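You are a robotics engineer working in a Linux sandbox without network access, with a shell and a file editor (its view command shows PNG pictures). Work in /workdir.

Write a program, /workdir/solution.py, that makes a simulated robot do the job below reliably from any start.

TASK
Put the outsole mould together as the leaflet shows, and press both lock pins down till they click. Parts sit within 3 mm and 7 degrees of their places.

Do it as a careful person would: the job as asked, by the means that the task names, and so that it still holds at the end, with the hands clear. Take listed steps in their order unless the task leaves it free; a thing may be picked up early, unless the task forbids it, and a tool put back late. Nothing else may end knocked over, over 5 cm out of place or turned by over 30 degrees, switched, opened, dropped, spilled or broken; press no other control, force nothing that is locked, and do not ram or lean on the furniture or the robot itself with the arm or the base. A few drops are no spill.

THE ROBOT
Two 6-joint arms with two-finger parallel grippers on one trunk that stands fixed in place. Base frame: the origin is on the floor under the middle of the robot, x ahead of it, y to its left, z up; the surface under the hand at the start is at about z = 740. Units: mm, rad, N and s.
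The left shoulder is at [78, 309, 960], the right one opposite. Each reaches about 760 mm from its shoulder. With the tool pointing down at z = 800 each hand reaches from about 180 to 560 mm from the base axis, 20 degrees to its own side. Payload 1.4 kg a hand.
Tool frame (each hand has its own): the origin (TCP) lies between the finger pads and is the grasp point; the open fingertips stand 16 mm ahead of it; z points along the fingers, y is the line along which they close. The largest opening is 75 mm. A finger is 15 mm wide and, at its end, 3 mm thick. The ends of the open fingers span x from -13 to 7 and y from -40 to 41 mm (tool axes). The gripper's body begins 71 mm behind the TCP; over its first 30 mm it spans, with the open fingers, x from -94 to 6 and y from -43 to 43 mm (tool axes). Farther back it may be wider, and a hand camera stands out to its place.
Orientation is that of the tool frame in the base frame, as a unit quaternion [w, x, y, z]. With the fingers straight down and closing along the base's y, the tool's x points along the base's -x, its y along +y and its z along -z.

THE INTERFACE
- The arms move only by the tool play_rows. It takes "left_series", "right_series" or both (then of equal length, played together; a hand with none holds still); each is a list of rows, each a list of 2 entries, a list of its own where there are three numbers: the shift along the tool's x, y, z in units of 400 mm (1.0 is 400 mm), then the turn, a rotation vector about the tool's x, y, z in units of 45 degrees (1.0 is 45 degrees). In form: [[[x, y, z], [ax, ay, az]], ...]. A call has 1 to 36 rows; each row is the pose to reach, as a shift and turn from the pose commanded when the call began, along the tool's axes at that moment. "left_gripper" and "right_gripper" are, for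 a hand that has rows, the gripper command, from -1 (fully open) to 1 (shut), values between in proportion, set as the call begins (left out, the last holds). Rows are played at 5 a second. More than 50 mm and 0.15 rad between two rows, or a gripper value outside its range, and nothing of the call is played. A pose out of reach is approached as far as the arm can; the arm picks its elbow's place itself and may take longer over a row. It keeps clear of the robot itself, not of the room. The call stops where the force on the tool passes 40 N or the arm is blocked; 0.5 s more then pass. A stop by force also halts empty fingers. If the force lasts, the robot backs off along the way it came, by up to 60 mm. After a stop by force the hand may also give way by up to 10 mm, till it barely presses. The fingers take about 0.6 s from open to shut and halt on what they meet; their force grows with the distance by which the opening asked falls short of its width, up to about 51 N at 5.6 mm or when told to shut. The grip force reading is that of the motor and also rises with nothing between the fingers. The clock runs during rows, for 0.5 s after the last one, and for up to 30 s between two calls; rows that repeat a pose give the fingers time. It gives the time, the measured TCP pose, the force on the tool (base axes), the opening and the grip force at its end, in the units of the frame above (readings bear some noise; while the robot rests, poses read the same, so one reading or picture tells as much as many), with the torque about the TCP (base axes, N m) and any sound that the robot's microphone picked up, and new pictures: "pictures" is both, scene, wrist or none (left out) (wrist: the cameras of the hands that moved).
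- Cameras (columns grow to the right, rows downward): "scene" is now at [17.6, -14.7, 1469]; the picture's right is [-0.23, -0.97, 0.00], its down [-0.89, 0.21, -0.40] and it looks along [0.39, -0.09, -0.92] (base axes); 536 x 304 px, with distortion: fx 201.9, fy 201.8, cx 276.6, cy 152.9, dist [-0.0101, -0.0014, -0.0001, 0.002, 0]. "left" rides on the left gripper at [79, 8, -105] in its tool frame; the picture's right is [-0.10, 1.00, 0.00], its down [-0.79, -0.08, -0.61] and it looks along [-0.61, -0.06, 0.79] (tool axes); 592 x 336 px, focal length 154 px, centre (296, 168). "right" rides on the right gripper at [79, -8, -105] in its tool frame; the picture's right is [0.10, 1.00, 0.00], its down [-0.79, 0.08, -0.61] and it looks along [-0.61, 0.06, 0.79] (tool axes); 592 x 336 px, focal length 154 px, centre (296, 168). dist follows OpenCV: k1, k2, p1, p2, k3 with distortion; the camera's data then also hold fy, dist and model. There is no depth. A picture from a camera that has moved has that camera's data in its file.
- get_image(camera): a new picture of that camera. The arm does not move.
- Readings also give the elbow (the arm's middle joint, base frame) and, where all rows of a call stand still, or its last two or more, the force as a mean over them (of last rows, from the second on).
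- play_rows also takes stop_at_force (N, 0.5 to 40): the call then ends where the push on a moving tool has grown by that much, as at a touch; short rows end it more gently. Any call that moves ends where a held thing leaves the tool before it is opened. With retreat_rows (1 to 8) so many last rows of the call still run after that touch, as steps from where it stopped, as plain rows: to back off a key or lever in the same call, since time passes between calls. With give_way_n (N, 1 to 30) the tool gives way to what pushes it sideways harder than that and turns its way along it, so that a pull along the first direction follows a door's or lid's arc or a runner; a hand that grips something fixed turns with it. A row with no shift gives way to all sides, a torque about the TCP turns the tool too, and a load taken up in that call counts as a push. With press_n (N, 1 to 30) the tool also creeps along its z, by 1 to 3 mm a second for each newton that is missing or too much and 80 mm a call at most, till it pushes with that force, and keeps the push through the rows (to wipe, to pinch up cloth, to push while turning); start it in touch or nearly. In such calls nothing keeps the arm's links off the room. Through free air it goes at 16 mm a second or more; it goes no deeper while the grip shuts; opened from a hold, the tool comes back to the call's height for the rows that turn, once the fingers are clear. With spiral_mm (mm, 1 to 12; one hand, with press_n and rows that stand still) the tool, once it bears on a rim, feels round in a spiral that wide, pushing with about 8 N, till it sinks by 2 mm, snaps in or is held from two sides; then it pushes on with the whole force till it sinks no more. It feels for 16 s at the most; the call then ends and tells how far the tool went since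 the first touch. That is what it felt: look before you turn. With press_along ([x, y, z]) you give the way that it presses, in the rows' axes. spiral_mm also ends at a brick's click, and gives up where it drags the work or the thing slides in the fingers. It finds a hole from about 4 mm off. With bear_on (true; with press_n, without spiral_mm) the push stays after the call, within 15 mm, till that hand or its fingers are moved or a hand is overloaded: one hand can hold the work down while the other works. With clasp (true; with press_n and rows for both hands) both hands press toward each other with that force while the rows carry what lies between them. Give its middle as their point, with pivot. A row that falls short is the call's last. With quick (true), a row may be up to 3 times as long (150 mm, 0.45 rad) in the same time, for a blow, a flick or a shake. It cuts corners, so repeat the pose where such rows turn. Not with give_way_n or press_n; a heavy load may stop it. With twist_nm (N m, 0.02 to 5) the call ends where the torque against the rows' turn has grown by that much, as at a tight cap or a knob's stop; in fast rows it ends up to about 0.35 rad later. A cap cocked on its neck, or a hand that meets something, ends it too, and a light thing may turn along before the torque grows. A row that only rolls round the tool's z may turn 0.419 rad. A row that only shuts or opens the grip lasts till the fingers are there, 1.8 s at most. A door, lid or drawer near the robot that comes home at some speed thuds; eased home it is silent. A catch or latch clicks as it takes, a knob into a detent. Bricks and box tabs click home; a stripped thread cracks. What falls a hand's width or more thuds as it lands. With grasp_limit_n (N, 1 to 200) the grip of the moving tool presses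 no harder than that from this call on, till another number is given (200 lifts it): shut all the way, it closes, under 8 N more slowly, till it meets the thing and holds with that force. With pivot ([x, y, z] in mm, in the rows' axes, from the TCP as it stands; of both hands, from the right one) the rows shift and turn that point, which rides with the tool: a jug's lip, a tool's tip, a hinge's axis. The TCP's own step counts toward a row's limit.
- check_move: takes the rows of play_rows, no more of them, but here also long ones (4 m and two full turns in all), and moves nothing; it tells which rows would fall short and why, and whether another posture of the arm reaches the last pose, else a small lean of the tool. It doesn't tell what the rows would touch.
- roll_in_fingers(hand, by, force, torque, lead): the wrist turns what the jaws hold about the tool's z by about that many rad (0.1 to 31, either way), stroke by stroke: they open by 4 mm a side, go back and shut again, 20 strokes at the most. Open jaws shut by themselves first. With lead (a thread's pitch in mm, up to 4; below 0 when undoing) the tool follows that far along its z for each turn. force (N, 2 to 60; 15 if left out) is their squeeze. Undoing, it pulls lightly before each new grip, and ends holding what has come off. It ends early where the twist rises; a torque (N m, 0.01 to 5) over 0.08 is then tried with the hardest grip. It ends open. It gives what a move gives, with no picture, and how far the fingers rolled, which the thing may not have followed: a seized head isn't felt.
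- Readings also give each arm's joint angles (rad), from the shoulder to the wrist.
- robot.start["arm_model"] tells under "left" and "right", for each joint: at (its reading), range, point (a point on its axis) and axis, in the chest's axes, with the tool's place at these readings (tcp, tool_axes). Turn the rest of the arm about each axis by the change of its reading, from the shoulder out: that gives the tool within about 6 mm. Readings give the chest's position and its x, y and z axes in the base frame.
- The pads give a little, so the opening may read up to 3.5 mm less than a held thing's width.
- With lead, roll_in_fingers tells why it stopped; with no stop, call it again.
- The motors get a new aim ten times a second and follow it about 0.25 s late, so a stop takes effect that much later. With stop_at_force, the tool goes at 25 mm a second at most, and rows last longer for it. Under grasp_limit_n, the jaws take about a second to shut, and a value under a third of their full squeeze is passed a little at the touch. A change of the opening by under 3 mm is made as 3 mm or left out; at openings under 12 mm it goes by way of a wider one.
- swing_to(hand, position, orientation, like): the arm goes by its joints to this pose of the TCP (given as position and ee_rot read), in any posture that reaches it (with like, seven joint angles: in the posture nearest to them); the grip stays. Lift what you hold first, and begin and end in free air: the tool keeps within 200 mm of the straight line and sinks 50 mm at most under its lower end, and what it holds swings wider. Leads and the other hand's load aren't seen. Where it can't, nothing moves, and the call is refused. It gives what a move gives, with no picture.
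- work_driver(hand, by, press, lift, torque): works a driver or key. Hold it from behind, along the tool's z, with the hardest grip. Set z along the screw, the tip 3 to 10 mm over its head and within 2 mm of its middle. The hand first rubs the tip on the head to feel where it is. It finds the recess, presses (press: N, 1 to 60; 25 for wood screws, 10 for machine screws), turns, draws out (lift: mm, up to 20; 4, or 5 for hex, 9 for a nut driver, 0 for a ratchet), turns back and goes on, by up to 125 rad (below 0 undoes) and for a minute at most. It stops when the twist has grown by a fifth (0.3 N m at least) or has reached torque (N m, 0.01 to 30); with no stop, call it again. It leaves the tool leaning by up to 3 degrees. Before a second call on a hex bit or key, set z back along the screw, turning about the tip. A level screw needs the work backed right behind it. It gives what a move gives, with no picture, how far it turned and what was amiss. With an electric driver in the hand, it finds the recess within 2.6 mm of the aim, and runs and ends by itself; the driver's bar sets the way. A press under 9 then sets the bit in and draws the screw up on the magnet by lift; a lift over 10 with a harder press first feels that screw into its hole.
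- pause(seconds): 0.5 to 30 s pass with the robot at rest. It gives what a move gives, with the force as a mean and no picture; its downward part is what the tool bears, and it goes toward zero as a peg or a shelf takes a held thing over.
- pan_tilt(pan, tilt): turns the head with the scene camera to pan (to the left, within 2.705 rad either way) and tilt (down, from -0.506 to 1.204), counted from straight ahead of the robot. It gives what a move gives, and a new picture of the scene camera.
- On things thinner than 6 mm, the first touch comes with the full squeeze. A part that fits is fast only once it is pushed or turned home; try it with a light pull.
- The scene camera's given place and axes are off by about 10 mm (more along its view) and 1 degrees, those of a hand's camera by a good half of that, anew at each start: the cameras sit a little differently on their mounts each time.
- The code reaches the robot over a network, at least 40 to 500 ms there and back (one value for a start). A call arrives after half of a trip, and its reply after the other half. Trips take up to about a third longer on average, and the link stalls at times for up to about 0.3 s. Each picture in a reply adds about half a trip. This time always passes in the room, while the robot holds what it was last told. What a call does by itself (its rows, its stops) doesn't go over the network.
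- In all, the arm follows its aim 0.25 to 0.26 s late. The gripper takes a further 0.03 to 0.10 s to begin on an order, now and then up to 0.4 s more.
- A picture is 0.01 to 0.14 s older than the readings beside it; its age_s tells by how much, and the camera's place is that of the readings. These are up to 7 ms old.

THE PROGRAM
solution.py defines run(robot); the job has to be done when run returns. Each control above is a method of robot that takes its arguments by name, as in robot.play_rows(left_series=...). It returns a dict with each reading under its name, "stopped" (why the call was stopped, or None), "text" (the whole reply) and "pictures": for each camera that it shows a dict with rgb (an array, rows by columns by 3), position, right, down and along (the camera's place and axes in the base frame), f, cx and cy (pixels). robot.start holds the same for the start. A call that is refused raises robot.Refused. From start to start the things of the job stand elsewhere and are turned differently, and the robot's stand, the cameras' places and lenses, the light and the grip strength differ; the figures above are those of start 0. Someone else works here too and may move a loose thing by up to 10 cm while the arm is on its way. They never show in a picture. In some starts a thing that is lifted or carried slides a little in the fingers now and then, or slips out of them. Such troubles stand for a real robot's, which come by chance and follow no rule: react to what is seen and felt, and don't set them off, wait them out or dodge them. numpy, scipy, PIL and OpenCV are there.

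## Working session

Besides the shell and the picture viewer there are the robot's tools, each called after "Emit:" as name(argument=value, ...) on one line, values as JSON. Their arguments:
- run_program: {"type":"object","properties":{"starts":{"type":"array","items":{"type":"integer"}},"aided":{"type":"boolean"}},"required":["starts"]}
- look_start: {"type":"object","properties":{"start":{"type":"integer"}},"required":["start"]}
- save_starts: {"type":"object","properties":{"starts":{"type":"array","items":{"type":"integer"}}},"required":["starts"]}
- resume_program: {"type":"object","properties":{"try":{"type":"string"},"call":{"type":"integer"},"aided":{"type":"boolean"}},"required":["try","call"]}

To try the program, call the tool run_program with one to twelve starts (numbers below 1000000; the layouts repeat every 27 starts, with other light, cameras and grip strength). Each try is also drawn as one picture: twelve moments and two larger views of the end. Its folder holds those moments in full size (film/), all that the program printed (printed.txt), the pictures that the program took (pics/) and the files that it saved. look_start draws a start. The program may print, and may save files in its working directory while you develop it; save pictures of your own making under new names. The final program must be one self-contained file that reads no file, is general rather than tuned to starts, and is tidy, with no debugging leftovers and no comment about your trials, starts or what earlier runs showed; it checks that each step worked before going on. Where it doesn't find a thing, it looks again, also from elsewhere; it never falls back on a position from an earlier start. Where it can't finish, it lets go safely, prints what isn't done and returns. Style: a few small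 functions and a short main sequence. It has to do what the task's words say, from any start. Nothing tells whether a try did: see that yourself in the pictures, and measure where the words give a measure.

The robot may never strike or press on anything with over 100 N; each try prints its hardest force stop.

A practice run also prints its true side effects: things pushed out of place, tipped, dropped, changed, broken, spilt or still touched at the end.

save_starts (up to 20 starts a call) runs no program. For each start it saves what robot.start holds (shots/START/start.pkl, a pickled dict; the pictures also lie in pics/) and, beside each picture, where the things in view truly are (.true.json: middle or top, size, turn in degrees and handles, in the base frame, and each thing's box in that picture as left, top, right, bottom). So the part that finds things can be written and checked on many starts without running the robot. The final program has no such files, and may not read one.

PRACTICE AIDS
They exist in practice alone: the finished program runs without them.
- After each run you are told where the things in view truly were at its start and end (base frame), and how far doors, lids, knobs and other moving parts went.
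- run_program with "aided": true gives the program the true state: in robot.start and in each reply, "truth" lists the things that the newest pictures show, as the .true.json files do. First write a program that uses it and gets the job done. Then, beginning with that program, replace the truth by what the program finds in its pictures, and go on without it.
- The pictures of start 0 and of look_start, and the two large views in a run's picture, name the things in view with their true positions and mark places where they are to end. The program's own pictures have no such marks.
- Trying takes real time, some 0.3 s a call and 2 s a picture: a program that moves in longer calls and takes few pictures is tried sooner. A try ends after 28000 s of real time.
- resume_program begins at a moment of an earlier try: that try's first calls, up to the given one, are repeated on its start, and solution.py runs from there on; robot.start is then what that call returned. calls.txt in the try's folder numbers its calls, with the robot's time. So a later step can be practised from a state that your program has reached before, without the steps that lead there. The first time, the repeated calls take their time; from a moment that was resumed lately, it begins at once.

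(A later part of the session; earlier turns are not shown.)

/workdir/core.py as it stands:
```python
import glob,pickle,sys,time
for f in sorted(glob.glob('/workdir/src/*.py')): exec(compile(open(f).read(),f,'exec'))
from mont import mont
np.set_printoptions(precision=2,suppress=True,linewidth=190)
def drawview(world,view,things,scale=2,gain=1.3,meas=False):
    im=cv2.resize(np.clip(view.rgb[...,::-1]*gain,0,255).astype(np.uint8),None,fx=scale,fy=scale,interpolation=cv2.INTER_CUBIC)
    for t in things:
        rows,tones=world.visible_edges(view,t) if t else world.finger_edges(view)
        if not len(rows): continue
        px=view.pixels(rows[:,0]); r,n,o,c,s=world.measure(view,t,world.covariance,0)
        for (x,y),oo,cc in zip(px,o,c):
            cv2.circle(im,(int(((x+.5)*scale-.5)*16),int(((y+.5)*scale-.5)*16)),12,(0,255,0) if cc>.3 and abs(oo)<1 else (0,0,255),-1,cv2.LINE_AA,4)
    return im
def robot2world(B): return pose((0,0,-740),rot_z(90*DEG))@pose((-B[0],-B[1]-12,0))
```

```bash
cd /workdir && cat src/70_plan.py && cat dev/full.py && cat mk.sh res.py an.py lg.sh && ls dev && ls
```

```text
# ---------------------------------------------------------------- choosing a grip

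FINGER_CORNERS = np.array([(7, 0, 16), (-8, 0, 16), (-12.8, 0, 13), (-42.6, 0, -34)])
HANDLES = {'heel': (0, 1), 'lid': (1,), 'lock pin': (0, 1)}
PAD = np.array([0, 0, 12])
Grips = collections.namedtuple('Grips', 'tools widths costs')
Hold = collections.namedtuple('Hold', 'cost arm grip width opening start goal seat')


def closing_lines(prism):
    """Middle, heading, width and cost of the lines along which the fingers meet two opposite faces."""
    loops = [prism.outline] + [hole for hole in prism.holes if np.ptp(hole) > 30]
    starts, ends = np.vstack(loops), np.vstack([np.roll(loop, -1, 0) for loop in loops])
    moments = cv2.moments(np.float32(prism.outline))
    centre = np.array([moments['m10'], moments['m01']]) / moments['m00']
    for yaw, offset in itertools.product(np.arange(0, 180, 5) * DEG, (0, -4, 4, -10, 10, -18, 18, -26, 26)):
        ahead, across = rot_z(yaw)[:2, :2].T
        before, after = (starts - centre) @ ahead - offset, (ends - centre) @ ahead - offset
        k = (before > 0) != (after > 0)
        points = starts[k] + (ends - starts)[k] * (before[k] / (before - after)[k])[:, None]
        slants = np.arcsin(np.abs(unit((ends - starts)[k]) @ across)) / DEG
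        order = np.argsort(points @ across)
        for first, second in {(0, 1), (len(order) - 2, len(order) - 1), (0, len(order) - 1)} if k.any() else ():
            pair = order[[first, second]]
            middle, width = points[pair].mean(0), norm(np.diff(points[pair], axis=0))
            if slants[pair].max() < 16 and width < 64:
                yield middle, yaw, width, np.square(slants[pair] / 10).sum() + norm(middle - centre) / 15


@functools.lru_cache(maxsize=None)
def grips(name):
    """All the ways to hold a part, as poses of the tool in its frame."""
    found = []
    for prism in [SHAPES[name][k] for k in HANDLES.get(name, (0,))]:
        lines = [((0, 0), 0, 2 * prism.outline[0, 0], 0)] if name in ROUND else closing_lines(prism)
        overlaps = [overlap for overlap in (6.5, 8.3, 10.5, 14, 18) if overlap < prism.top - prism.bottom - 1.5][-3:]
        for (middle, yaw, width, cost), pitch in itertools.product(lines, np.arange(-45, 56, 5) * DEG):
            for turn, overlap in itertools.product((0,) if name in ROUND else (0, math.pi), overlaps):
                axes = hand_axes(yaw + turn, pitch)
                corners = FINGER_CORNERS @ axes.T
                place = np.r_[middle - (axes @ (-1, 0, 16 - overlap / 2))[:2], prism.top - overlap - corners[:, 2].min()]
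                found.append((pose(place, axes), width, cost + 15 / overlap))
        if name in ROUND:
            heights = np.arange(max((prism.bottom + prism.top) / 2, prism.top - 12), prism.bottom + 5, -12)
            for pitch, pad in itertools.product(np.arange(40, 141, 5) * DEG, ((1, 0, 13), (-4, 0, 12), (-1, 0, 9.5))):
                for axes, height in itertools.product((hand_axes(0, pitch), hand_axes(0, -pitch)), heights):
                    cost = 2 + pad[2] / 5 + (SHAPES[name][0].top - height) / 30
                    found.append((pose(UP * height - axes @ pad, axes), lines[0][2], cost))
    return Grips(*(np.array(column) for column in zip(*found)))


class Site:
    """What it costs each arm to hold a thing at one place, for each grip and each stance that it allows.

    A round part allows any turn about its axis. A lying rod may also be taken askew, as the pads swivel
    it into line. Collisions are looked for only when a stance is about to be chosen.
    """

    def __init__(self, cell, thing, where, seat=None):
        self.arms, self.grips, self.seat = cell.arms, grips(thing.name), seat
        self.obstacles, self.checked = cell.standing(but=thing) + [Thing(thing.name, where)], set()
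        spins = np.arange(0, 360, 15) * DEG if thing.name in ROUND else [0]
        self.tools = np.array([where @ pose(axes=rot_z(spin)) for spin in spins]) @ self.grips.tools[:, None]
        lying = abs(where[2, 2]) < 0.3
        swivels = np.array([0, -20, 20, -40, 40] if lying and where is thing.pose else [0]) * DEG
        self.tools = np.hstack([swivelled(self.tools, swivel) for swivel in swivels])
        swivel, width = np.abs(np.repeat(swivels, len(spins))), self.grips.widths[:, None]
        self.openings = width / np.cos(swivel) + 18 * np.tan(swivel) + (6 if seat else 12)
        pitch = np.arctan2(-self.tools[..., 2, 0], -self.tools[..., 2, 2]) / DEG
        tilt = np.abs(self.tools[..., 2, 1])
        usable = (tilt < (0.55 if lying else 0.15)) & (np.abs(pitch - 5) < 62) & ((swivel == 0) | (width < 12))
        awkward = (pitch / 30) ** 2 + (tilt / 0.2) ** 2 + 3 * (swivel > 0) + (swivel / 0.35) ** 2
        self.costs = np.full((len(self.arms), *usable.shape), np.inf)
        for costs, arm in zip(self.costs, self.arms):
            above = raised(self.tools[usable], 10 + (seat.entry if seat else 15))
            costs[usable] = np.maximum(arm.strain(self.tools[usable]), arm.strain(above)) + awkward[usable]
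        self.least = self.costs.min(2)

    def stance(self, arm, grip):
        """The thing's pose as it lies in the fingers in the best stance, and the opening that this takes."""
        best = self.costs[arm, grip].argmin()
        return self.tools[grip, best] @ inverse(self.grips.tools[grip]), self.openings[grip, best]

    def is_free(self, arm, grip):
        best = self.costs[arm, grip].argmin()
        if (grip, best) not in self.checked:
            self.checked.add((grip, best))
            tools = [raised(self.tools[grip, best], height) for height in (0, 10, 20, 35)]
            if hand_clearance(tools, {self.openings[grip, best]}, self.obstacles) < 0:
                self.costs[:, grip, best] = np.inf
                self.least[:, grip] = self.costs[:, grip].min(1)
        return self.costs[arm, grip, best] < np.inf

    def cheapest(self, onward):
        """The free arm and grip that cost least here and onward, and that cost."""
        while True:
            costs = self.least + onward
            arm, grip = np.unravel_index(costs.argmin(), costs.shape)
            if costs[arm, grip] == np.inf or self.is_free(arm, grip):
                return arm, grip, costs[arm, grip]


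def swivelled(tools, angle):
    """The tool poses turned about the upright line through their pads."""
    pads, turned = tools[..., :3, 3] + tools[..., :3, :3] @ PAD, pose(axes=rot_z(angle)) @ tools
    turned[..., :3, 3] += pads - pads @ rot_z(angle).T
    return turned


def first_hold(start, stopovers, goal):
    """The first hold on the cheapest way from start to goal by two stopovers at most, or None."""
    sites = [goal, *stopovers]
    while True:
        holding = np.array([site.least for site in sites])
        left, onward = np.r_[0, np.full(len(stopovers), np.inf)], []
        for _ in range(3 if stopovers else 1):
            onward.append(holding + start.grips.costs + left[:, None, None])
            left = np.minimum(left, (holding + onward[-1].min(0)).min((1, 2)) + 1)
        here, holds = start, []
        for costs in reversed(onward):
            arm, grip, cost = here.cheapest(costs.min(0))
            there = sites[costs[:, arm, grip].argmin()]
            if cost == np.inf and here is start:
                return None
            if cost == np.inf or not there.is_free(arm, grip):
                break
            pick_up, opening = here.stance(arm, grip)
            holds.append(Hold(cost, start.arms[arm], start.grips.tools[grip], start.grips.widths[grip], opening,
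                              pick_up, there.stance(arm, grip)[0], there.seat))
            here = there
            if here is goal:
                return holds[0]


def free_spots(cell, thing, rest):
    """Poses in which the thing could be put down on the table, resting thus and with room round it."""
    for x, y, turn in itertools.product(range(-280, 281, 70), (-220, -165, -110, -40), np.arange(0, 360, 30) * DEG):
        where = pose((x, y, 0), rot_z(turn)) @ rest
        corners = moved(where, thing.corners)
        if turn and thing.name in ROUND and rest[2, 2] > 0.5 or corners[:, 1].min() < -255:
            continue
        if clearance(corners * (1, 1, 0) + 20 * UP, np.array(19), cell.standing(thing)) > 0:
            yield where
main=real_run
#!/bin/bash
cd /workdir; cat src/*.py dev/hook.py "$@" > solution.py; python3 -m py_compile solution.py
# res.py run key [seats expr] : builds solution.py that resumes at a check point
import pickle,sys,base64,zlib,os,numpy as np
run,key=sys.argv[1],eval(sys.argv[2]); n,S=pickle.load(open(f'/workdir/runs/{run}/check.pkl','rb'))[key]
if S.get('base') is None:
    st,L=pickle.load(open(f'/workdir/runs/{run}/log.pkl','rb'))
    for o in [st]+[l[2] for l in L]:
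        t=o.get('truth') or []
        b=[x for x in (t['things'] if isinstance(t,dict) else t) if x['name']=='pouring bush']
        if b: S['base']=np.array([b[0]['centre'][0]+104,b[0]['centre'][1]-324.7,740]); break
body=sys.argv[3] if len(sys.argv)>3 else '[c.fit(s) for s in SEATS if s not in c.fitted]; c.park(c.arm)'
open('/workdir/dev/res.py','w').write(f"import base64,zlib\ndef main(robot):\n    c=restore(robot,pickle.loads(zlib.decompress(base64.b64decode({base64.b64encode(zlib.compress(pickle.dumps(S)))!r}))))\n    {body}\n")
os.system('/workdir/mk.sh '+os.environ.get('X','')+' dev/res.py'); L=range(int(open(f'/workdir/runs/{run}/out.txt').read().split('\n[')[-1].split(']')[0])) if not os.path.exists(f'/workdir/runs/{run}/log.pkl') else pickle.load(open(f'/workdir/runs/{run}/log.pkl','rb'))[1]
print('resume',run,'at call',len(open(f'/workdir/runs/{run}/calls.txt').readlines())-len(L)+n)
import sys,re
for run in sys.argv[1:]:
    print('##',run); cur=None; out=[]; n0=0
    for l in open(f'/workdir/runs/{run}/out.txt'):
        m=re.match(r'\[(\d+)\] (.*)',l)
        if not m: out.append(l.strip()[:100]); continue
        n,t=int(m[1]),m[2]
        if t.startswith('===== done'):
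            e=re.search(r'err \[(.*?)\].*tilt (\d+)',t); continue
        if t.startswith('====='): out.append(f"\n{n}:{re.sub(r' t [0-9.]+','',t[6:])}")
        elif t.startswith('== plan'):
            h=re.search(r'\| (\w) c([\d.]+) w(\d+) p(\S+).*-> (\w+)',t); out.append(f'{h[1]}c{float(h[2]):.0f}w{h[3]}p{h[4]}'+('>T' if h[5]=='None' else ''))
        elif t.startswith('== sunk'): out.append('ok' if 'True' in t else f'x@{n}')
        elif t.startswith('== seated False'): out.append(f'UNSEATED@{n}')
        elif t.startswith('== slid'): out.append(f'slid@{n}')
        elif t.startswith('TROUBLE'): out.append(f'<{n} {t[8:60]}>')
        elif t.startswith('== catch'): out.append(f'catch@{n}')
        elif t.startswith('== caught'): out.append(re.sub(r'.*\] (?=[GVL])','',t))
        elif t.startswith('== pressed'): out.append(f'pressed@{n} '+t.split()[2]+' '+re.sub(r'.*tilt \d+','',t))
        elif t.startswith('SOUND heard'): out.append(f'({t[13:30]})')
    print(' '.join(out).replace(' \n',' | '))
#!/bin/bash
# lg.sh run from to [pattern to drop]
awk -v a=$2 -v b=$3 -F'[][]' '$2>=a && $2<=b' /workdir/runs/$1/out.txt | grep -vE "${4:-glide err}" | sed -E 's/ leads \[.*//; s/ (lid|rac|fra|ven|bus|gui|loc)[0-9]+\b/&/g' | cut -c1-${W:-190}
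base0.py
base1.py
e1.py
e10.py
e11.py
e2.py
e3.py
e4.py
e5.py
e6.py
e7.py
e8.py
e9.py
full.py
hook.py
quiet.py
res.py
x1.py
x2.py
x3.py
__pycache__
an.py
cal1.py
cal2.py
cal3.py
ch.py
core.py
cr.py
d1.txt
d2.txt
dev
dry.py
e.py
ed.py
fing.py
fitbase.py
gp.py
hop.py
kin.py
kk.py
lg.sh
mk.sh
mont.py
ortho.py
par.sh
pics
pl.py
rect.py
replay.py
res.py
res2.py
rp.py
runs
shots
sn.py
solution.py
src
src_bak1
start0
t1.py
t10.py
t11.py
t12.py
t13.py
t14.py
t15.py
t16.py
t17.py
t18.py
t19.py
t2.py
t20.py
t21.py
t22.py
t23.py
t24.py
t25.py
t3.py
t4.py
t5.py
t6.py
t7.py
t8.py
t9.py
tr.py
trk.py
v
```

```bash
cd /workdir && cat dev/hook.py && cat res2.py ed.py
```

```text
# ======== development harness
import builtins, pickle, sys, time, traceback
np.set_printoptions(precision=2, suppress=True, linewidth=200)
_out = open('out.txt', 'w')
LOG = []
import re
def dbg(*a): builtins.print(f'[{len(LOG)}]', re.sub(r'(?<=[\[ ]) +','',' '.join(map(str,a))), file=_out, flush=True)
KEYS=set()
class Tap:
    def __init__(s, robot): s._r = robot; s.start = robot.start; s.Refused = robot.Refused; s.last = robot.start
    def __getattr__(s, name):
        f = getattr(s._r, name)
        def call(**kw):
            try: o = f(**kw)
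            except s.Refused as e:
                LOG.append((name, kw, {'refused': str(e)})); dbg('REFUSED', name, e); raise
            LOG.append((name, kw, o)); s.last = o
            if o.get('stopped'): dbg('STOPPED', o['stopped'][:150])
            for line in o['text'].split('\n'):
                if name!='check_move' and re.search('heard|reach',line): dbg('SOUND',line[:150])
            return o
        return call
NAMES={'heel tread plate':'heel','arch tread plate':'arch','ball tread plate':'ball','toe tread plate':'toe','size stamp':'stamp','heel filler':'filler','mould frame':'frame','mould lid':'lid','guide pin':'guide pin','air vent':'vent','pouring bush':'bush','lock pin':'lock pin'}
TAP=[]
def all_truth():
    for o in [TAP[0].start]+[l[2] for l in LOG]:
        t=o.get('truth') or []
        yield from (t['things'] if isinstance(t,dict) else t)
BASE=[]
def base_centre():
    if BASE: return BASE[0]
    for t in all_truth():
        if t['name']=='pouring bush': return np.array([t['centre'][0]+104,t['centre'][1]-324.7,740])
def truth_of(thing):
    B=base_centre(); m=moved(thing.where(),thing.middle)
    if B is None: return ''
    t=TAP[0].last.get('truth') or []
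    c=[(rot_z(90*DEG)@(t['centre']-B),t) for t in (t['things'] if isinstance(t,dict) else t) if NAMES.get(t['name'])==thing.name]
    if not c: return ''
    p,t=min(c,key=lambda x:norm(x[0]-m)); return f"true err {np.round(m-p,1)} yaw {t['yaw']+90:.0f} tilt {t['tilt']}"
def show(thing):
    w=thing.where(); return f"{thing.name} {np.round(w[:3,3],1)} yaw {heading(w)/DEG:.1f} up {np.round(w[:2,2]/DEG,1)} {truth_of(thing)}"
def drawview(world,view,things,scale=2,gain=1.2):
    im=cv2.resize(np.clip(view.rgb[...,::-1]*gain,0,255).astype(np.uint8),None,fx=scale,fy=scale,interpolation=cv2.INTER_CUBIC)
    for t in things:
        rows,tones=world.visible_edges(view,t) if t.prisms[0].tone else ([],0)
        if t.name=='leaflet':
            for x,y in view.pixels(moved(t.pose,t.corners[len(t.corners)//2:])): cv2.circle(im,(int(x*scale),int(y*scale)),1,(255,0,0),-1)
        if not len(rows): continue
        px=view.pixels(rows[:,0]); r,n,o,c,s=world.measure(view,t,world.covariance,0)
        for (x,y),oo,cc in zip(px,o,c):
            cv2.circle(im,(int(((x+.5)*scale-.5)*16),int(((y+.5)*scale-.5)*16)),12,(0,255,0) if cc>.3 and abs(oo)<1 else (0,0,255),-1,cv2.LINE_AA,4)
    return im
def wrap(cls,name):
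    def deco(f):
        old=getattr(cls,name); setattr(cls,name,lambda s,*a,**k:f(old,s,*a,**k))
    return deco
@wrap(Cell,'look')
def _(old,s,arm,*a,**k):
    E={k:x.copy() for k,x in arm.errors.items()}; v=old(s,arm,*a,**k); E,arm.errors=arm.errors,E; T=arm.tool(); arm.errors=E; e=twist_between(T,arm.tool())
    dbg('look',arm.name[0],np.round(arm.tool()[:3,3]),'inn',np.round(e[:3],1),' '.join(f'{t.name[:3]}{g*100:.0f}' for t,g in v.shares.items() if g>=0),f'q3 {arm.angles[2]:.1f} |',rel(arm) if arm.load else '')
    cv2.imwrite(f'o{len(LOG):04d}.jpg',drawview(s,v,s.things)); return v
@wrap(Cell,'recognise')
def _(old,s,view,names,spot,radius,*x):
    o2=s.observe; R=[]
    def obs(v,th,*a,**k): g=o2(v,th,*a,**k); R.append(f'{th[0].name}@{heading(th[0].pose)/DEG:.0f}:{g[0][0]:.2f}'); return g
    s.observe=obs
    try: n,w=old(s,view,names,spot,radius,*x)
    finally: del s.observe
    dbg('  recognise',np.round(spot),' '.join(sorted(R,key=lambda r:-float(r.split(':')[1]))[:3]),'->',n and show(Thing(n,w))); return n,w
SNAP={}
@wrap(Cell,'picture')
def _(old,s,arm):
    v=old(s,arm)
    SNAP[len(LOG)]=dict(arm=arm.name,cov=np.float32(s.covariance),things=[(t.name,t.pose.copy(),t.holder and t.holder.name) for t in s.things],
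        arms={a.name:dict(errors={k:e.copy() for k,e in a.errors.items()},angles=a.angles,direction=a.direction,width=a.width,table_hue=a.table_hue,table_light=getattr(a,'table_light',None)) for a in s.arms})
    return v
_init=Trouble.__init__
def _tinit(s,*a): _init(s,*a); dbg('TROUBLE',*a)
Trouble.__init__=_tinit
def rel(arm):
    t=arm.load
    return f"{t.name} {np.round(t.where()[:3,3],1)} up {np.round(t.where()[:2,2]/DEG,1)} yaw {heading(t.where())/DEG:.1f} {truth_of(t).split(' yaw')[0][5:]}" if t else f"T {np.round(arm.tool()[:3,3],1)}"
WATCH=[]
def watch():
    t=TAP[0].last.get('truth') or []; B=base_centre(); out=''
    for x in (t['things'] if isinstance(t,dict) else t) if WATCH else ():
        n=NAMES.get(x['name']); p=rot_z(90*DEG)@(x['centre']-B)
        if n in('vent','guide pin','lock pin') and p[2]>30 and abs(p[1])<40 and p[0]*WATCH[0]>0 and abs(p[0])<150:
            out+=f"{n[0].upper()}({p[0]:.0f},{p[1]:.0f},{p[2]-30*(n=='lock pin'):.0f})t{x['tilt']}"+(f"y{x['yaw']:.0f} " if n=='vent' else ' ')
    return out
def force(arm): return np.round(rot_z(90*DEG)@TAP[0].last[arm.name+'_wrist_force'],1)
@wrap(Arm,'glide')
def _(old,s,tool,*a,**k):
    r=old(s,tool,*a,**k); e=twist_between(tool,s.tool()); dbg('  glide err',np.round(e[:3],1),np.round(e[3:]/DEG,1),'F',force(s),rel(s)); return r
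@wrap(Arm,'grip')
def _(old,s,w,**k):
    T=s.tool(); r=old(s,w,**k); dbg('  grip',round(w,1),'moved',np.round(s.tool()[:3,3]-T[:3,3],1),'w',s.width,rel(s),'leads',np.int32(s.leads.ravel()*1000)); return r
CHUNK=[0]
@wrap(Arm,'urge')
def _(old,s,steps,*a,**k):
    if CHUNK[0]:
        def play(aims,**kk):
            del s.play
            for i in range(0,len(aims),CHUNK[0]):
                r=s.play(aims[i:i+CHUNK[0]],**kk); dbg('     .',i+CHUNK[0],'F',force(s),rel(s))
            return r
        s.play=play
    r=old(s,steps,*a,**k); e=twist_between(steps[-1][0],s.tool()); dbg('  urge  lag',np.round(e[:3],1),np.round(e[3:]/DEG,1),'F',force(s),rel(s),watch()); return r
KIN=[]
@wrap(Arm,'read')
def _(old,s,r):
    old(s,r); KIN.append((len(LOG),s.name,getattr(s,'aim',s.angles).copy(),s.angles.copy(),np.r_[r[s.name+'_wrist_force'],r[s.name+'_torque']],r.get(s.name+'_mean force'),r['t']))
def pitch_of(T): return round(math.atan2(-T[2,0],-T[2,2])/DEG)
def desc(h): return '-' if not h else f'{h.arm.name[0]} c{h.cost:.1f} w{h.width:.0f} p{pitch_of(h.start@h.grip)}/{pitch_of(h.goal@h.grip)} y{heading(-h.start@h.grip)/DEG:.0f}/{heading(-h.goal@h.grip)/DEG:.0f}'
def state(s):
    return dict(cov=s.covariance.copy(),things=[(t.name,t.pose.copy(),t.holder and t.holder.name) for t in s.things],arm=s.arm.name,missing=list(s.missing),fallen=set(s.fallen),origin=s.origin,base=base_centre(),
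      locked=[SEATS.index(k) for k in s.locked],fitted=[(SEATS.index(k),s.things.index(t)) for k,t in s.fitted.items()],
      arms={a.name:{k:v for k,v in pickle.loads(pickle.dumps({k:v for k,v in a.__dict__.items() if k not in('robot','load')})).items()} for a in s.arms})
def restore(robot,S):
    c=Fitter(robot); A={a.name:a for a in c.arms}
    for t in list(c.things): c.remove(t)
    for name,where,h in S['things']:
        t=c.add(name,where.copy(),np.zeros(6)); t.holder=A.get(h)
        if h: A[h].load=t
    c.locked={SEATS[i] for i in S.get('locked',())}; c.origin=S.get('origin')
    c.base=c.things[0]; c.covariance=S['cov']; c.arm=A[S['arm']]; c.missing=S['missing']; c.fallen=S.get('fallen',set()); BASE.extend([S['base']] if S.get('base') is not None else []); c.fitted={SEATS[i]:c.things[j] for i,j in S['fitted']}
    for h,d in S['arms'].items(): A[h].__dict__.update(d)
    if not c.named('robot'): c.add('robot',c.arms[0].root()@inverse(c.arms[0].shoulder),np.zeros(6))
    return c
CHECK={}
@wrap(Fitter,'fit')
def _(old,s,seat):
    CHECK[SEATS.index(seat)]=(len(LOG),state(s)); dbg('=====',SEATS.index(seat),seat.name,'t',TAP[0].last['t']); old(s,seat); dbg('===== done',show(s.fitted[seat]))
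@wrap(Fitter,'plan')
def _(old,s,thing,seat):
    t0=time.time(); h=old(s,thing,seat); dbg('== plan',show(thing),'|',desc(h),f'o{h.opening:.0f} tilt{(h.start@h.grip)[2,1]:.2f}','->',h.seat and h.seat.name,np.round(h.goal[:3,3]),f'{time.time()-t0:.1f}s'); return h
@wrap(Fitter,'feel_in')
def _(old,s,arm,seat,goal,way,lean,aside):
    dbg('== feel',seat.name,np.round(way[:2],1),round(lean/DEG),aside,'goal',np.round(s.place_of(seat)[:3,3],1)); old(s,arm,seat,goal,way,lean,aside)
@wrap(Fitter,'sink')
def _(old,s,*a):
    r=old(s,*a); dbg('== sunk',r,np.round(a[0].load.where()[:3,3]-a[2][:3,3],1),truth_of(a[0].load)); return r
@wrap(Fitter,'check_load')
def _(old,s,arm):
    p=arm.load.pose.copy(); old(s,arm); e=twist_between(p,arm.load.pose)
    if norm(e[:3])>1.5 or norm(e[3:])>2*DEG: dbg('== slid',np.round(e[:3],1),np.round(e[3:]/DEG,1),rel(arm))
@wrap(Fitter,'recover')
def _(old,s):
    dbg('== recover',s.arm.width); old(s)
@wrap(Fitter,'press')
def _(old,s,pin):
    CHECK['press',len(s.locked)]=(len(LOG),state(s)); WATCH[:]=[pin.pose[0,3]]; dbg('== press',show(pin)); r=old(s,pin); dbg('== pressed',r,show(pin),watch()); WATCH[:]=[]; return r
@wrap(Fitter,'is_seated')
def _(old,s,thing,seat):
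    r=old(s,thing,seat); dbg('== seated',r,show(thing)); return r
real_run=run
@wrap(Fitter,'catch')
def _(old,s,arm,*a):
    dbg('== catch',rel(arm),watch()); old(s,arm,*a); dbg('== caught',rel(arm),watch())
@wrap(Fitter,'thread')
def _(old,s,arm,seat,stance):
    WATCH[:]=[seat.place[0]]; CHECK['thread',SEATS.index(seat)]=(len(LOG),state(s)); dbg('== thread')
    try: old(s,arm,seat,stance)
    finally: WATCH[:]=[]
@wrap(Arm,'creep')
def _(old,s,tool,point,tol):
    n=len(LOG); old(s,tool,point,tol); dbg('  creep',len(LOG)-n,np.round(moved(s.tool(),point)-moved(tool,point),1),force(s),watch())
@wrap(Fitter,'mend')
def _(old,s):
    CHECK['mend',len(s.locked)]=(len(LOG),state(s)); dbg('===== mend'); old(s)
def run(robot):
    tap = Tap(robot)
    TAP.append(tap)
    try: main(tap)
    except Exception:
        dbg(traceback.format_exc()[-700:]); builtins.print(traceback.format_exc()[-150:])
    finally: pickle.dump((dict(robot.start), LOG), open('log.pkl', 'wb')); pickle.dump(SNAP,open('snap.pkl','wb')); pickle.dump(KIN,open('kin.pkl','wb')); pickle.dump(CHECK,open('check.pkl','wb'))
# res2.py run key exp.py : builds solution.py with STATE of a check point and an experiment file defining main
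import pickle,sys,base64,zlib,os,numpy as np
run,key=sys.argv[1],eval(sys.argv[2]); n,S=pickle.load(open(f'/workdir/runs/{run}/check.pkl','rb'))[key]
st,L=pickle.load(open(f'/workdir/runs/{run}/log.pkl','rb'))
if S.get('base') is None:
    for o in [st]+[l[2] for l in L]:
        t=o.get('truth') or []
        b=[x for x in (t['things'] if isinstance(t,dict) else t) if x['name']=='pouring bush']
        if b: S['base']=np.array([b[0]['centre'][0]+104,b[0]['centre'][1]-324.7,740]); break
open('/workdir/dev/res.py','w').write(f"import base64,zlib\nSTATE=pickle.loads(zlib.decompress(base64.b64decode({base64.b64encode(zlib.compress(pickle.dumps(S)))!r})))\n")
os.system('/workdir/mk.sh dev/res.py '+' '.join(sys.argv[3:]))
print('resume',run,'at call',len(open(f'/workdir/runs/{run}/calls.txt').readlines())-len(L)+n)
def sub(p,*pairs):
    p='/workdir/'+p; s=open(p).read()
    for a,b in zip(pairs[::2],pairs[1::2]):
        assert a in s,(p,a); s=s.replace(a,b)
    open(p,'w').write(s)
def between(p,a,b,new):
    p='/workdir/'+p; s=open(p).read(); i=s.index(a); j=s.index(b,i) if b else len(s); open(p,'w').write(s[:i]+new+s[j:])
```

```bash
cd /workdir && python3 an.py 044_start1 044_start3 044_start5 044_start6; ls runs | tail -30; cat dry.py | head -120
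```

```text
## 044_start1

45:0 stamp rc4w11p25/25 ok | 82:1 arch rc11w43p45/45 ok | 113:2 heel rc9w43p35/35 ok | 148:3 ball rc8w59p-15/-15 ok | 182:4 toe rc10w57p30/30 ok | 217:5 filler rc5w24p30/30 x@245 ok | 265:6 guide pin lc12w10p55/55 ok | 299:7 guide pin lc5w10p35/35 slid@312 ok UNSEATED@329 lc5w10p38/35 ok | 355:8 frame rc7w7p20/20 ok | 390:9 lid lc7w12p10/10>T rc4w36p25/25 ok | 450:10 vent rc8w13p45/45 ok | 479:11 vent lc6w13p35/35 ok | 509:12 bush lc6w24p40/40 ok | 540:13 lock pin lc16w7p5/5>T rc9w20p-35/56 slid@579 slid@581 catch@615 V(57,-0,60)t0y-134 G(94,-0,40)t0 L(119,-0,35)t1  | 631:14 lock pin lc15w20p-5/-5>T lc8w20p-35/56 slid@673 catch@736 G(-94,1,40)t3 V(-65,2,61)t1y-106 L(-116,6,46)t11  (thud) UNSEATED@759 lc6w20p38/36 slid@769 catch@833 G(-94,0,40)t0 L(-118,1,34)t3  | 858:mend UNSEATED@861 UNSEATED@863 | 863:10 vent <868 no hand can take the vent> <874 no hand can take the vent> <879 no hand can take the vent> <884 no hand can take the vent> <910 no hand can take the vent> <927 no hand can take the vent> <936 no hand can take the vent> <941 no hand can take the vent> <944 the vent is not in its place>
## 044_start3

47:0 stamp rc5w11p30/30 ok | 80:1 arch rc7w37p30/30 ok | 111:2 heel rc14w43p45/45 ok | 147:3 ball rc14w59p5/5>T rc10w59p-25/-25 ok | 202:4 toe rc14w57p40/40 <215 the toe is not between the fingers> <222 no hand can take the toe> <227 no hand can take the toe> <232 no hand can take the toe> <237 no hand can take the toe> <242 no hand can take the toe> <247 no hand can take the toe> <252 no hand can take the toe> <255 the toe is not in its place>
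## 044_start5

61:0 stamp rc6w11p40/40 ok | 96:1 arch lc8w43p25/25 ok | 135:2 heel rc11w43p40/40 slid@150 ok | 173:3 ball rc16w33p40/40>T rc7w59p25/25 ok | 228:4 toe rc10w57p25/25 ok | 260:5 filler rc6w24p35/35 ok | 299:6 guide pin lc5w10p35/35 ok | 327:7 guide pin lc4w10p25/25 slid@340 ok | 356:8 frame rc7w7p25/25 ok | 390:9 lid lc6w36p25/25 ok | 422:10 vent lc5w13p30/30 ok | 453:11 vent lc3w13p15/15 ok | 486:12 bush lc3w24p20/21 ok | 513:13 lock pin lc19w7p40/40>T rc8w20p-35/56 slid@553 catch@619 G(94,-0,40)t0 L(117,3,41)t6  | 643:14 lock pin lc10w20p45/-45 catch@678 G(-94,0,40)t0 V(-66,0,60)t0y-135 L(-119,0,35)t1  | 703:mend UNSEATED@706 UNSEATED@708 | 708:10 vent <717 no hand can take the vent> rc4w13p25/26 <726 the vent is not where it was> <731 no hand can take the vent> <736 no hand can take the vent> <741 no hand can take the vent> <746 no hand can take the vent> lc6w13p35/36 <754 the vent is not where it was> <759 no hand can take the vent> <762 the vent is not in its place>
## 044_start6

184:0 stamp rc5w11p35/35 ok | 226:1 arch rc10w43p0/0>T rc6w37p30/30 ok | 280:2 heel rc10w43p40/40 ok UNSEATED@317 lc10w43p36/35 <327 the heel is not between the fingers> lc10w43p37/35 <346 the heel is not between the fingers> lc10w43p36/35 ok | 385:3 ball rc9w59p-20/-20 ok | 419:4 toe rc18w57p20/20>T rc10w57p-15/-15 ok | 476:5 filler lc6w24p35/35 slid@493 ok | 513:6 guide pin lc8w10p45/45 ok | 552:7 guide pin lc4w10p30/30 ok | 595:8 frame rc7w7p25/25 ok | 634:9 lid lc10w13p45/45 slid@648 ok | 666:10 vent lc7w13p40/40 ok | 700:11 vent lc4w13p25/25 ok | 730:12 bush lc5w24p30/31 ok | 757:13 lock pin lc23w7p0/0>T lc8w20p-35/56 slid@792 catch@822 V(59,-0,60)t0y-135 G(94,-0,40)t1 L(121,2,35)t6  | 842:14 lock pin lc15w20p-5/-5>T lc8w20p-35/56 catch@914 G(-94,0,40)t0 V(-65,0,60)t0y-120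 L(-118,1,35)t4  | 936:mend (snap) pressed@959 True  V(58,-0,60)t0y-135 G(94,-0,40)t0 L(119,-0,16)t1  (snap) pressed@977 True  G(-94,0,40)t0 V(-66,-1,60)t0y-120 L(-119,0,16)t1  | 977:mend
020_start13
021_start12
022_start12
023_start1
023_start12
024_start1
025_start1
026_start1
027_start1
028_start1
029_start1
030_start1
031_start2
031_start5
032_start2
033_start2
034_start2
035_start2
036_start2
037_start2
038_start2
039_start2
040_start2
041_start2
042_start2
043_start2
044_start1
044_start3
044_start5
044_start6
from core import *
import json,types
NAMES={'heel tread plate':'heel','arch tread plate':'arch','ball tread plate':'ball','toe tread plate':'toe','size stamp':'stamp','heel filler':'filler','mould frame':'frame','mould lid':'lid','guide pin':'guide pin','air vent':'vent','pouring bush':'bush','lock pin':'lock pin'}
class Fake:
    Refused=KeyError
    def __init__(s,st): s.start=st
def play(s,aims,width=None,**k):
    s.aim=np.array(aims[-1]); s.angles=np.array(getattr(s,'_goal',s.aim)); s.__dict__.pop('_goal',None)
    if width is not None: s.width=width or W[0]
    return {'text':'click','stopped':None}
def follow(s,path,width=None):
    c=C[0]; tools=[s.root()@chain(a+s.bias(s.angles))[0] for a in path]
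    h=hand_clearance(tools,{s.width},c.standing())
    if h<-1.5: NOTES.append(f'hit{h:.0f}')
    Q[0]=min(Q[0],min(a[2] for a in path)); s._goal=path[-1]; play(s,path,width)
def urge(s,steps):
    s._goal=s.nearest(steps[-1][0]); Q[0]=min(Q[0],s._goal[2]); return play(s,[s._goal])
Arm.play,Arm.follow,Arm.urge=play,follow,urge; Arm.settle_aim=lambda s:None
Cell.picture=lambda s,arm:None
Cell.look=lambda s,arm,view=None:types.SimpleNamespace(shares=collections.defaultdict(lambda:1))
World.doubt=lambda s,key,*a,**k:s.slots.setdefault(key,0)
def hand_over(s,thing,arm):
    tool,where=(arm or thing.holder).tool(),thing.where(); (arm or thing.holder).load=thing if arm else None
    thing.holder,thing.pose=arm,inverse(tool)@where if arm else where
World.hand_over=hand_over
W=[0];C=[None];NOTES=[];Q=[0]
def pitch(T): return round(math.atan2(-T[2,0],-T[2,2])/DEG)
_plan=Fitter.plan
def plan(s,thing,seat):
    t0=time.time(); h=_plan(s,thing,seat); end=h.seat; W[0]=h.width-1
    NOTES.append(f"{h.arm.name[0]}{pitch(h.start@h.grip)}/{pitch(h.goal@h.grip)}c{h.cost:.0f}"+('' if end is seat else '>'+('twin' if end else str(np.int32(h.goal[:2,3]))))+(f'({time.time()-t0:.0f}s)' if time.time()-t0>5 else '')+(f' o{h.opening:.0f}w{h.width:.0f}t{(h.start@h.grip)[2,1]:.1f}' if thing.name=='lock pin' else '')); return h
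Fitter.plan=plan
_put=Fitter.put_down
def put(s,arm,where): _put(s,arm,where); arm.load.pose=inverse(arm.tool())@where
Fitter.put_down=put
_sink=Fitter.sink
def sink(s,arm,seat,goal): r=_sink(s,arm,seat,goal); arm.angles=arm.aim=arm.nearest(goal@inverse(arm.load.pose)); return r
Fitter.sink=sink
_ways=Fitter.ways_in
def ways(s,*a): r=_ways(s,*a); NOTES.append('L'+'/'.join(f'{abs(l)/DEG:.0f}' for w,l in r)) if len(r)<2 or abs(r[0][1])<min(12*DEG,1.75/abs(a[1].half))-.01 else 0; return r
Fitter.ways_in=ways
Fitter.locate=lambda s,seat:min(s.loose([seat.name]),key=lambda t:norm(t.pose[:2,3]-s.place_of(seat)[:2,3]))
_seated=Fitter.is_seated
Fitter.is_seated=lambda s,t,seat:_seated(s,t,seat) or True
def build(n):
    st=pickle.load(open(f'shots/{n}/start.pkl','rb')); T={}
    for f in glob.glob(f'shots/{n}/pics/*.true.json'):
        for x in json.load(open(f))['things']: T[x['name'],tuple(x.get('centre',()))]=x
    T=list(T.values()); bush=[x for x in T if x['name']=='pouring bush']; 
    b=bush[0]['centre'] if bush else (lambda v:(v[0]+74,v[1]))(min(x['centre'] for x in T if x['name']=='air vent'))
    B=np.array([b[0]+104,b[1]-324.7,740]); c=Fitter(Fake(st)); C[0]=c; R=rot_z(90*DEG)
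    for a in c.arms: a.errors['stand'][:2]=(R@-B)[:2]-(0,-520)
    rack=pose((-324.7,-49,0),R); c.add('rack',rack,0)
    for name,xs in RACK_SEATS.items():
        for x in xs: c.add(name,rack@pose((x,0,RACK_TOP-(20 if name=='guide pin' else 7))),0)
    for x in T:
        if x['name']=='mould leaflet': p=R@(x['centre']-B); c.add('leaflet',pose((p[0],p[1],0),rot_z((x.get('yaw',-90)+90)*DEG))@pose((0,-96,0),rot_x(75*DEG)),0)
        name=NAMES.get(x['name'])
        if name and name not in RACK_SEATS:
            p=R@(x['centre']-B); yaw=(x['yaw']+90)*DEG
            w=pose(axes=rot_z(yaw+(PINYAW if name=='lock pin' else 0)))@rests(name)[0]; t=Thing(name,w); m=moved(w,t.middle); c.add(name,pose((p[0]-m[0],p[1]-m[1],0))@w,0)
    if not c.named('leaflet'): c.add('leaflet',pose((0,200,0),rot_x(75*DEG)),0)
    return c,B
PINYAW=-90*DEG
if __name__=='__main__':
  for n in sys.argv[2:]:
    c,B=build(n); line=[]; only=sys.argv[1]
    for seat in SEATS:
        NOTES.clear(); Q[0]=0
        if not c.loose([seat.name]):
            c.fitted[seat]=c.add(seat.name,c.place_of(seat),0); continue
        try:
            if only!='all' and seat.name not in only: raise Trouble('')
            for k in range(5):
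                c.bring(seat)
                if seat in c.fitted: break
            else: raise Trouble('loop')
        except Trouble as e:
            if str(e): NOTES.append(f'**{e}**')
            t=c.arm.load or c.locate(seat); t.holder=c.arm.load=None; t.pose=c.place_of(seat); c.fitted[seat]=t; c.arm.angles=c.arm.aim=c.arm.rest
        if NOTES: line.append(f"{seat.name[:3]} {' '.join(NOTES)}"+(f' q{Q[0]:.1f}' if Q[0]<-.75 else ''))
    print(n,np.int32(B[:2]),' | '.join(line),flush=True)
```

```bash
cd /workdir && ls -la dev/*.py | awk '{print $5,$6,$7,$8,$9}'; for f in dev/x1.py dev/x2.py dev/x3.py; do echo "## $f"; cat $f | cut -c1-200; done; ls -d runs/03* runs/04* | xargs -n1 -I{} sh -c 'echo {} $(wc -l < {}/out.txt)'
```

```text
1837 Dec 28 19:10 dev/base0.py
4158 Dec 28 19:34 dev/base1.py
1108 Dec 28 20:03 dev/e1.py
1494 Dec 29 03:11 dev/e10.py
2954 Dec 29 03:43 dev/e11.py
1691 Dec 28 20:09 dev/e2.py
1188 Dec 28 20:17 dev/e3.py
300 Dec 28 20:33 dev/e4.py
1111 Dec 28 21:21 dev/e5.py
2248 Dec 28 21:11 dev/e6.py
2492 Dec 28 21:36 dev/e7.py
995 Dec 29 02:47 dev/e8.py
1060 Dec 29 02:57 dev/e9.py
14 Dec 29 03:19 dev/full.py
10481 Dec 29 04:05 dev/hook.py
76 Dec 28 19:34 dev/quiet.py
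288559 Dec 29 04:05 dev/res.py
1021 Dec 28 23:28 dev/x1.py
490 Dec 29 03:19 dev/x2.py
278 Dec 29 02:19 dev/x3.py
## dev/x1.py
def true_of(name):
    t=TAP[0].last.get('truth') or []
    return [(np.array(x['centre']),x['yaw'],x['tilt']) for x in (t['things'] if isinstance(t,dict) else t) if NAMES.get(x['name'])==name]
def toe_trials(c):
    seat=SEATS[4]
    for d,limit in ((0,200),(3,200),(-3,200),(6,200),(-6,200),(3,20),(6,20),(9,20),(-6,20)):
        thing=c.locate(seat); hold,end=c.plan(thing,seat); arm=hold.arm
        tool=lambda h:raised(thing.pose@pose((d,0,0))@hold.grip,h)
        c.travel(arm,tool(30),hold.width+12); c.look(arm); c.home_in(arm,lambda:tool(0),1.2,2); a=true_of('toe')
        tip=moved(inverse(thing.pose)@arm.tool(),[(7,0,16),(-8,0,16)])
        arm.grip(0,grasp_limit_n=limit); b=true_of('toe'); w=arm.width; arm.play([arm.aim]*20); e=true_of('toe')
        dbg('== trial',d,limit,'tips x,z',np.round(tip[:,::2].ravel(),1),'w',w,arm.width,TAP[0].last[arm.name+'_grasp_force'],b[0][0]-a[0][0],e[0][0]-a[0][0],a[0][1:],e[0][1:])
        arm.grip(hold.width+12,grasp_limit_n=200); arm.glide(raised(arm.tool(),40))
## dev/x2.py
def pin_trials(c,seat,n):
    while True:
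        thing=c.locate(seat); hold=c.plan(thing,seat); end=hold.seat; arm=hold.arm; c.pick(thing,hold)
        if end: break
        c.put_down(arm,hold.goal); c.release(arm)
    for k in range(n):
        c.insert(arm,seat,hold.goal)
        if k<n-1:
            T=arm.tool(); arm.urge([(raised(T,10),8*UP,8)]); arm.settle_aim(); arm.glide(raised(T,45),5); dbg('== out',rel(arm))
    c.release(arm); c.is_seated(thing,seat); c.fitted[seat]=thing
## dev/x3.py
def main(robot):
    c=Fitter(robot); c.park(c.arms[1]); c.find_leaflet(c.find_mould(c.arms[0])+c.find_mould(c.arms[1])); c.survey(c.missing)
    for seat in SEATS[6:13]: c.fit(seat)
    for k in (13,14): CHECK[k]=(len(LOG),state(c)); pin_trials(c,SEATS[k],3)
    c.park(c.arm)
runs/030_start1 96
runs/031_start2 290
runs/031_start5 84
runs/032_start2 118
runs/033_start2 1
runs/034_start2 1
runs/035_start2 1
runs/036_start2 1
runs/037_start2 49
runs/038_start2 31
runs/039_start2 44
runs/040_start2 2
runs/041_start2 277
runs/042_start2 402
runs/043_start2 212
runs/044_start1 841
runs/044_start3 230
runs/044_start5 682
runs/044_start6 837xargs: warning: options --max-args and --replace/-I/-i are mutually exclusive, ignoring previous --max-args value
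```

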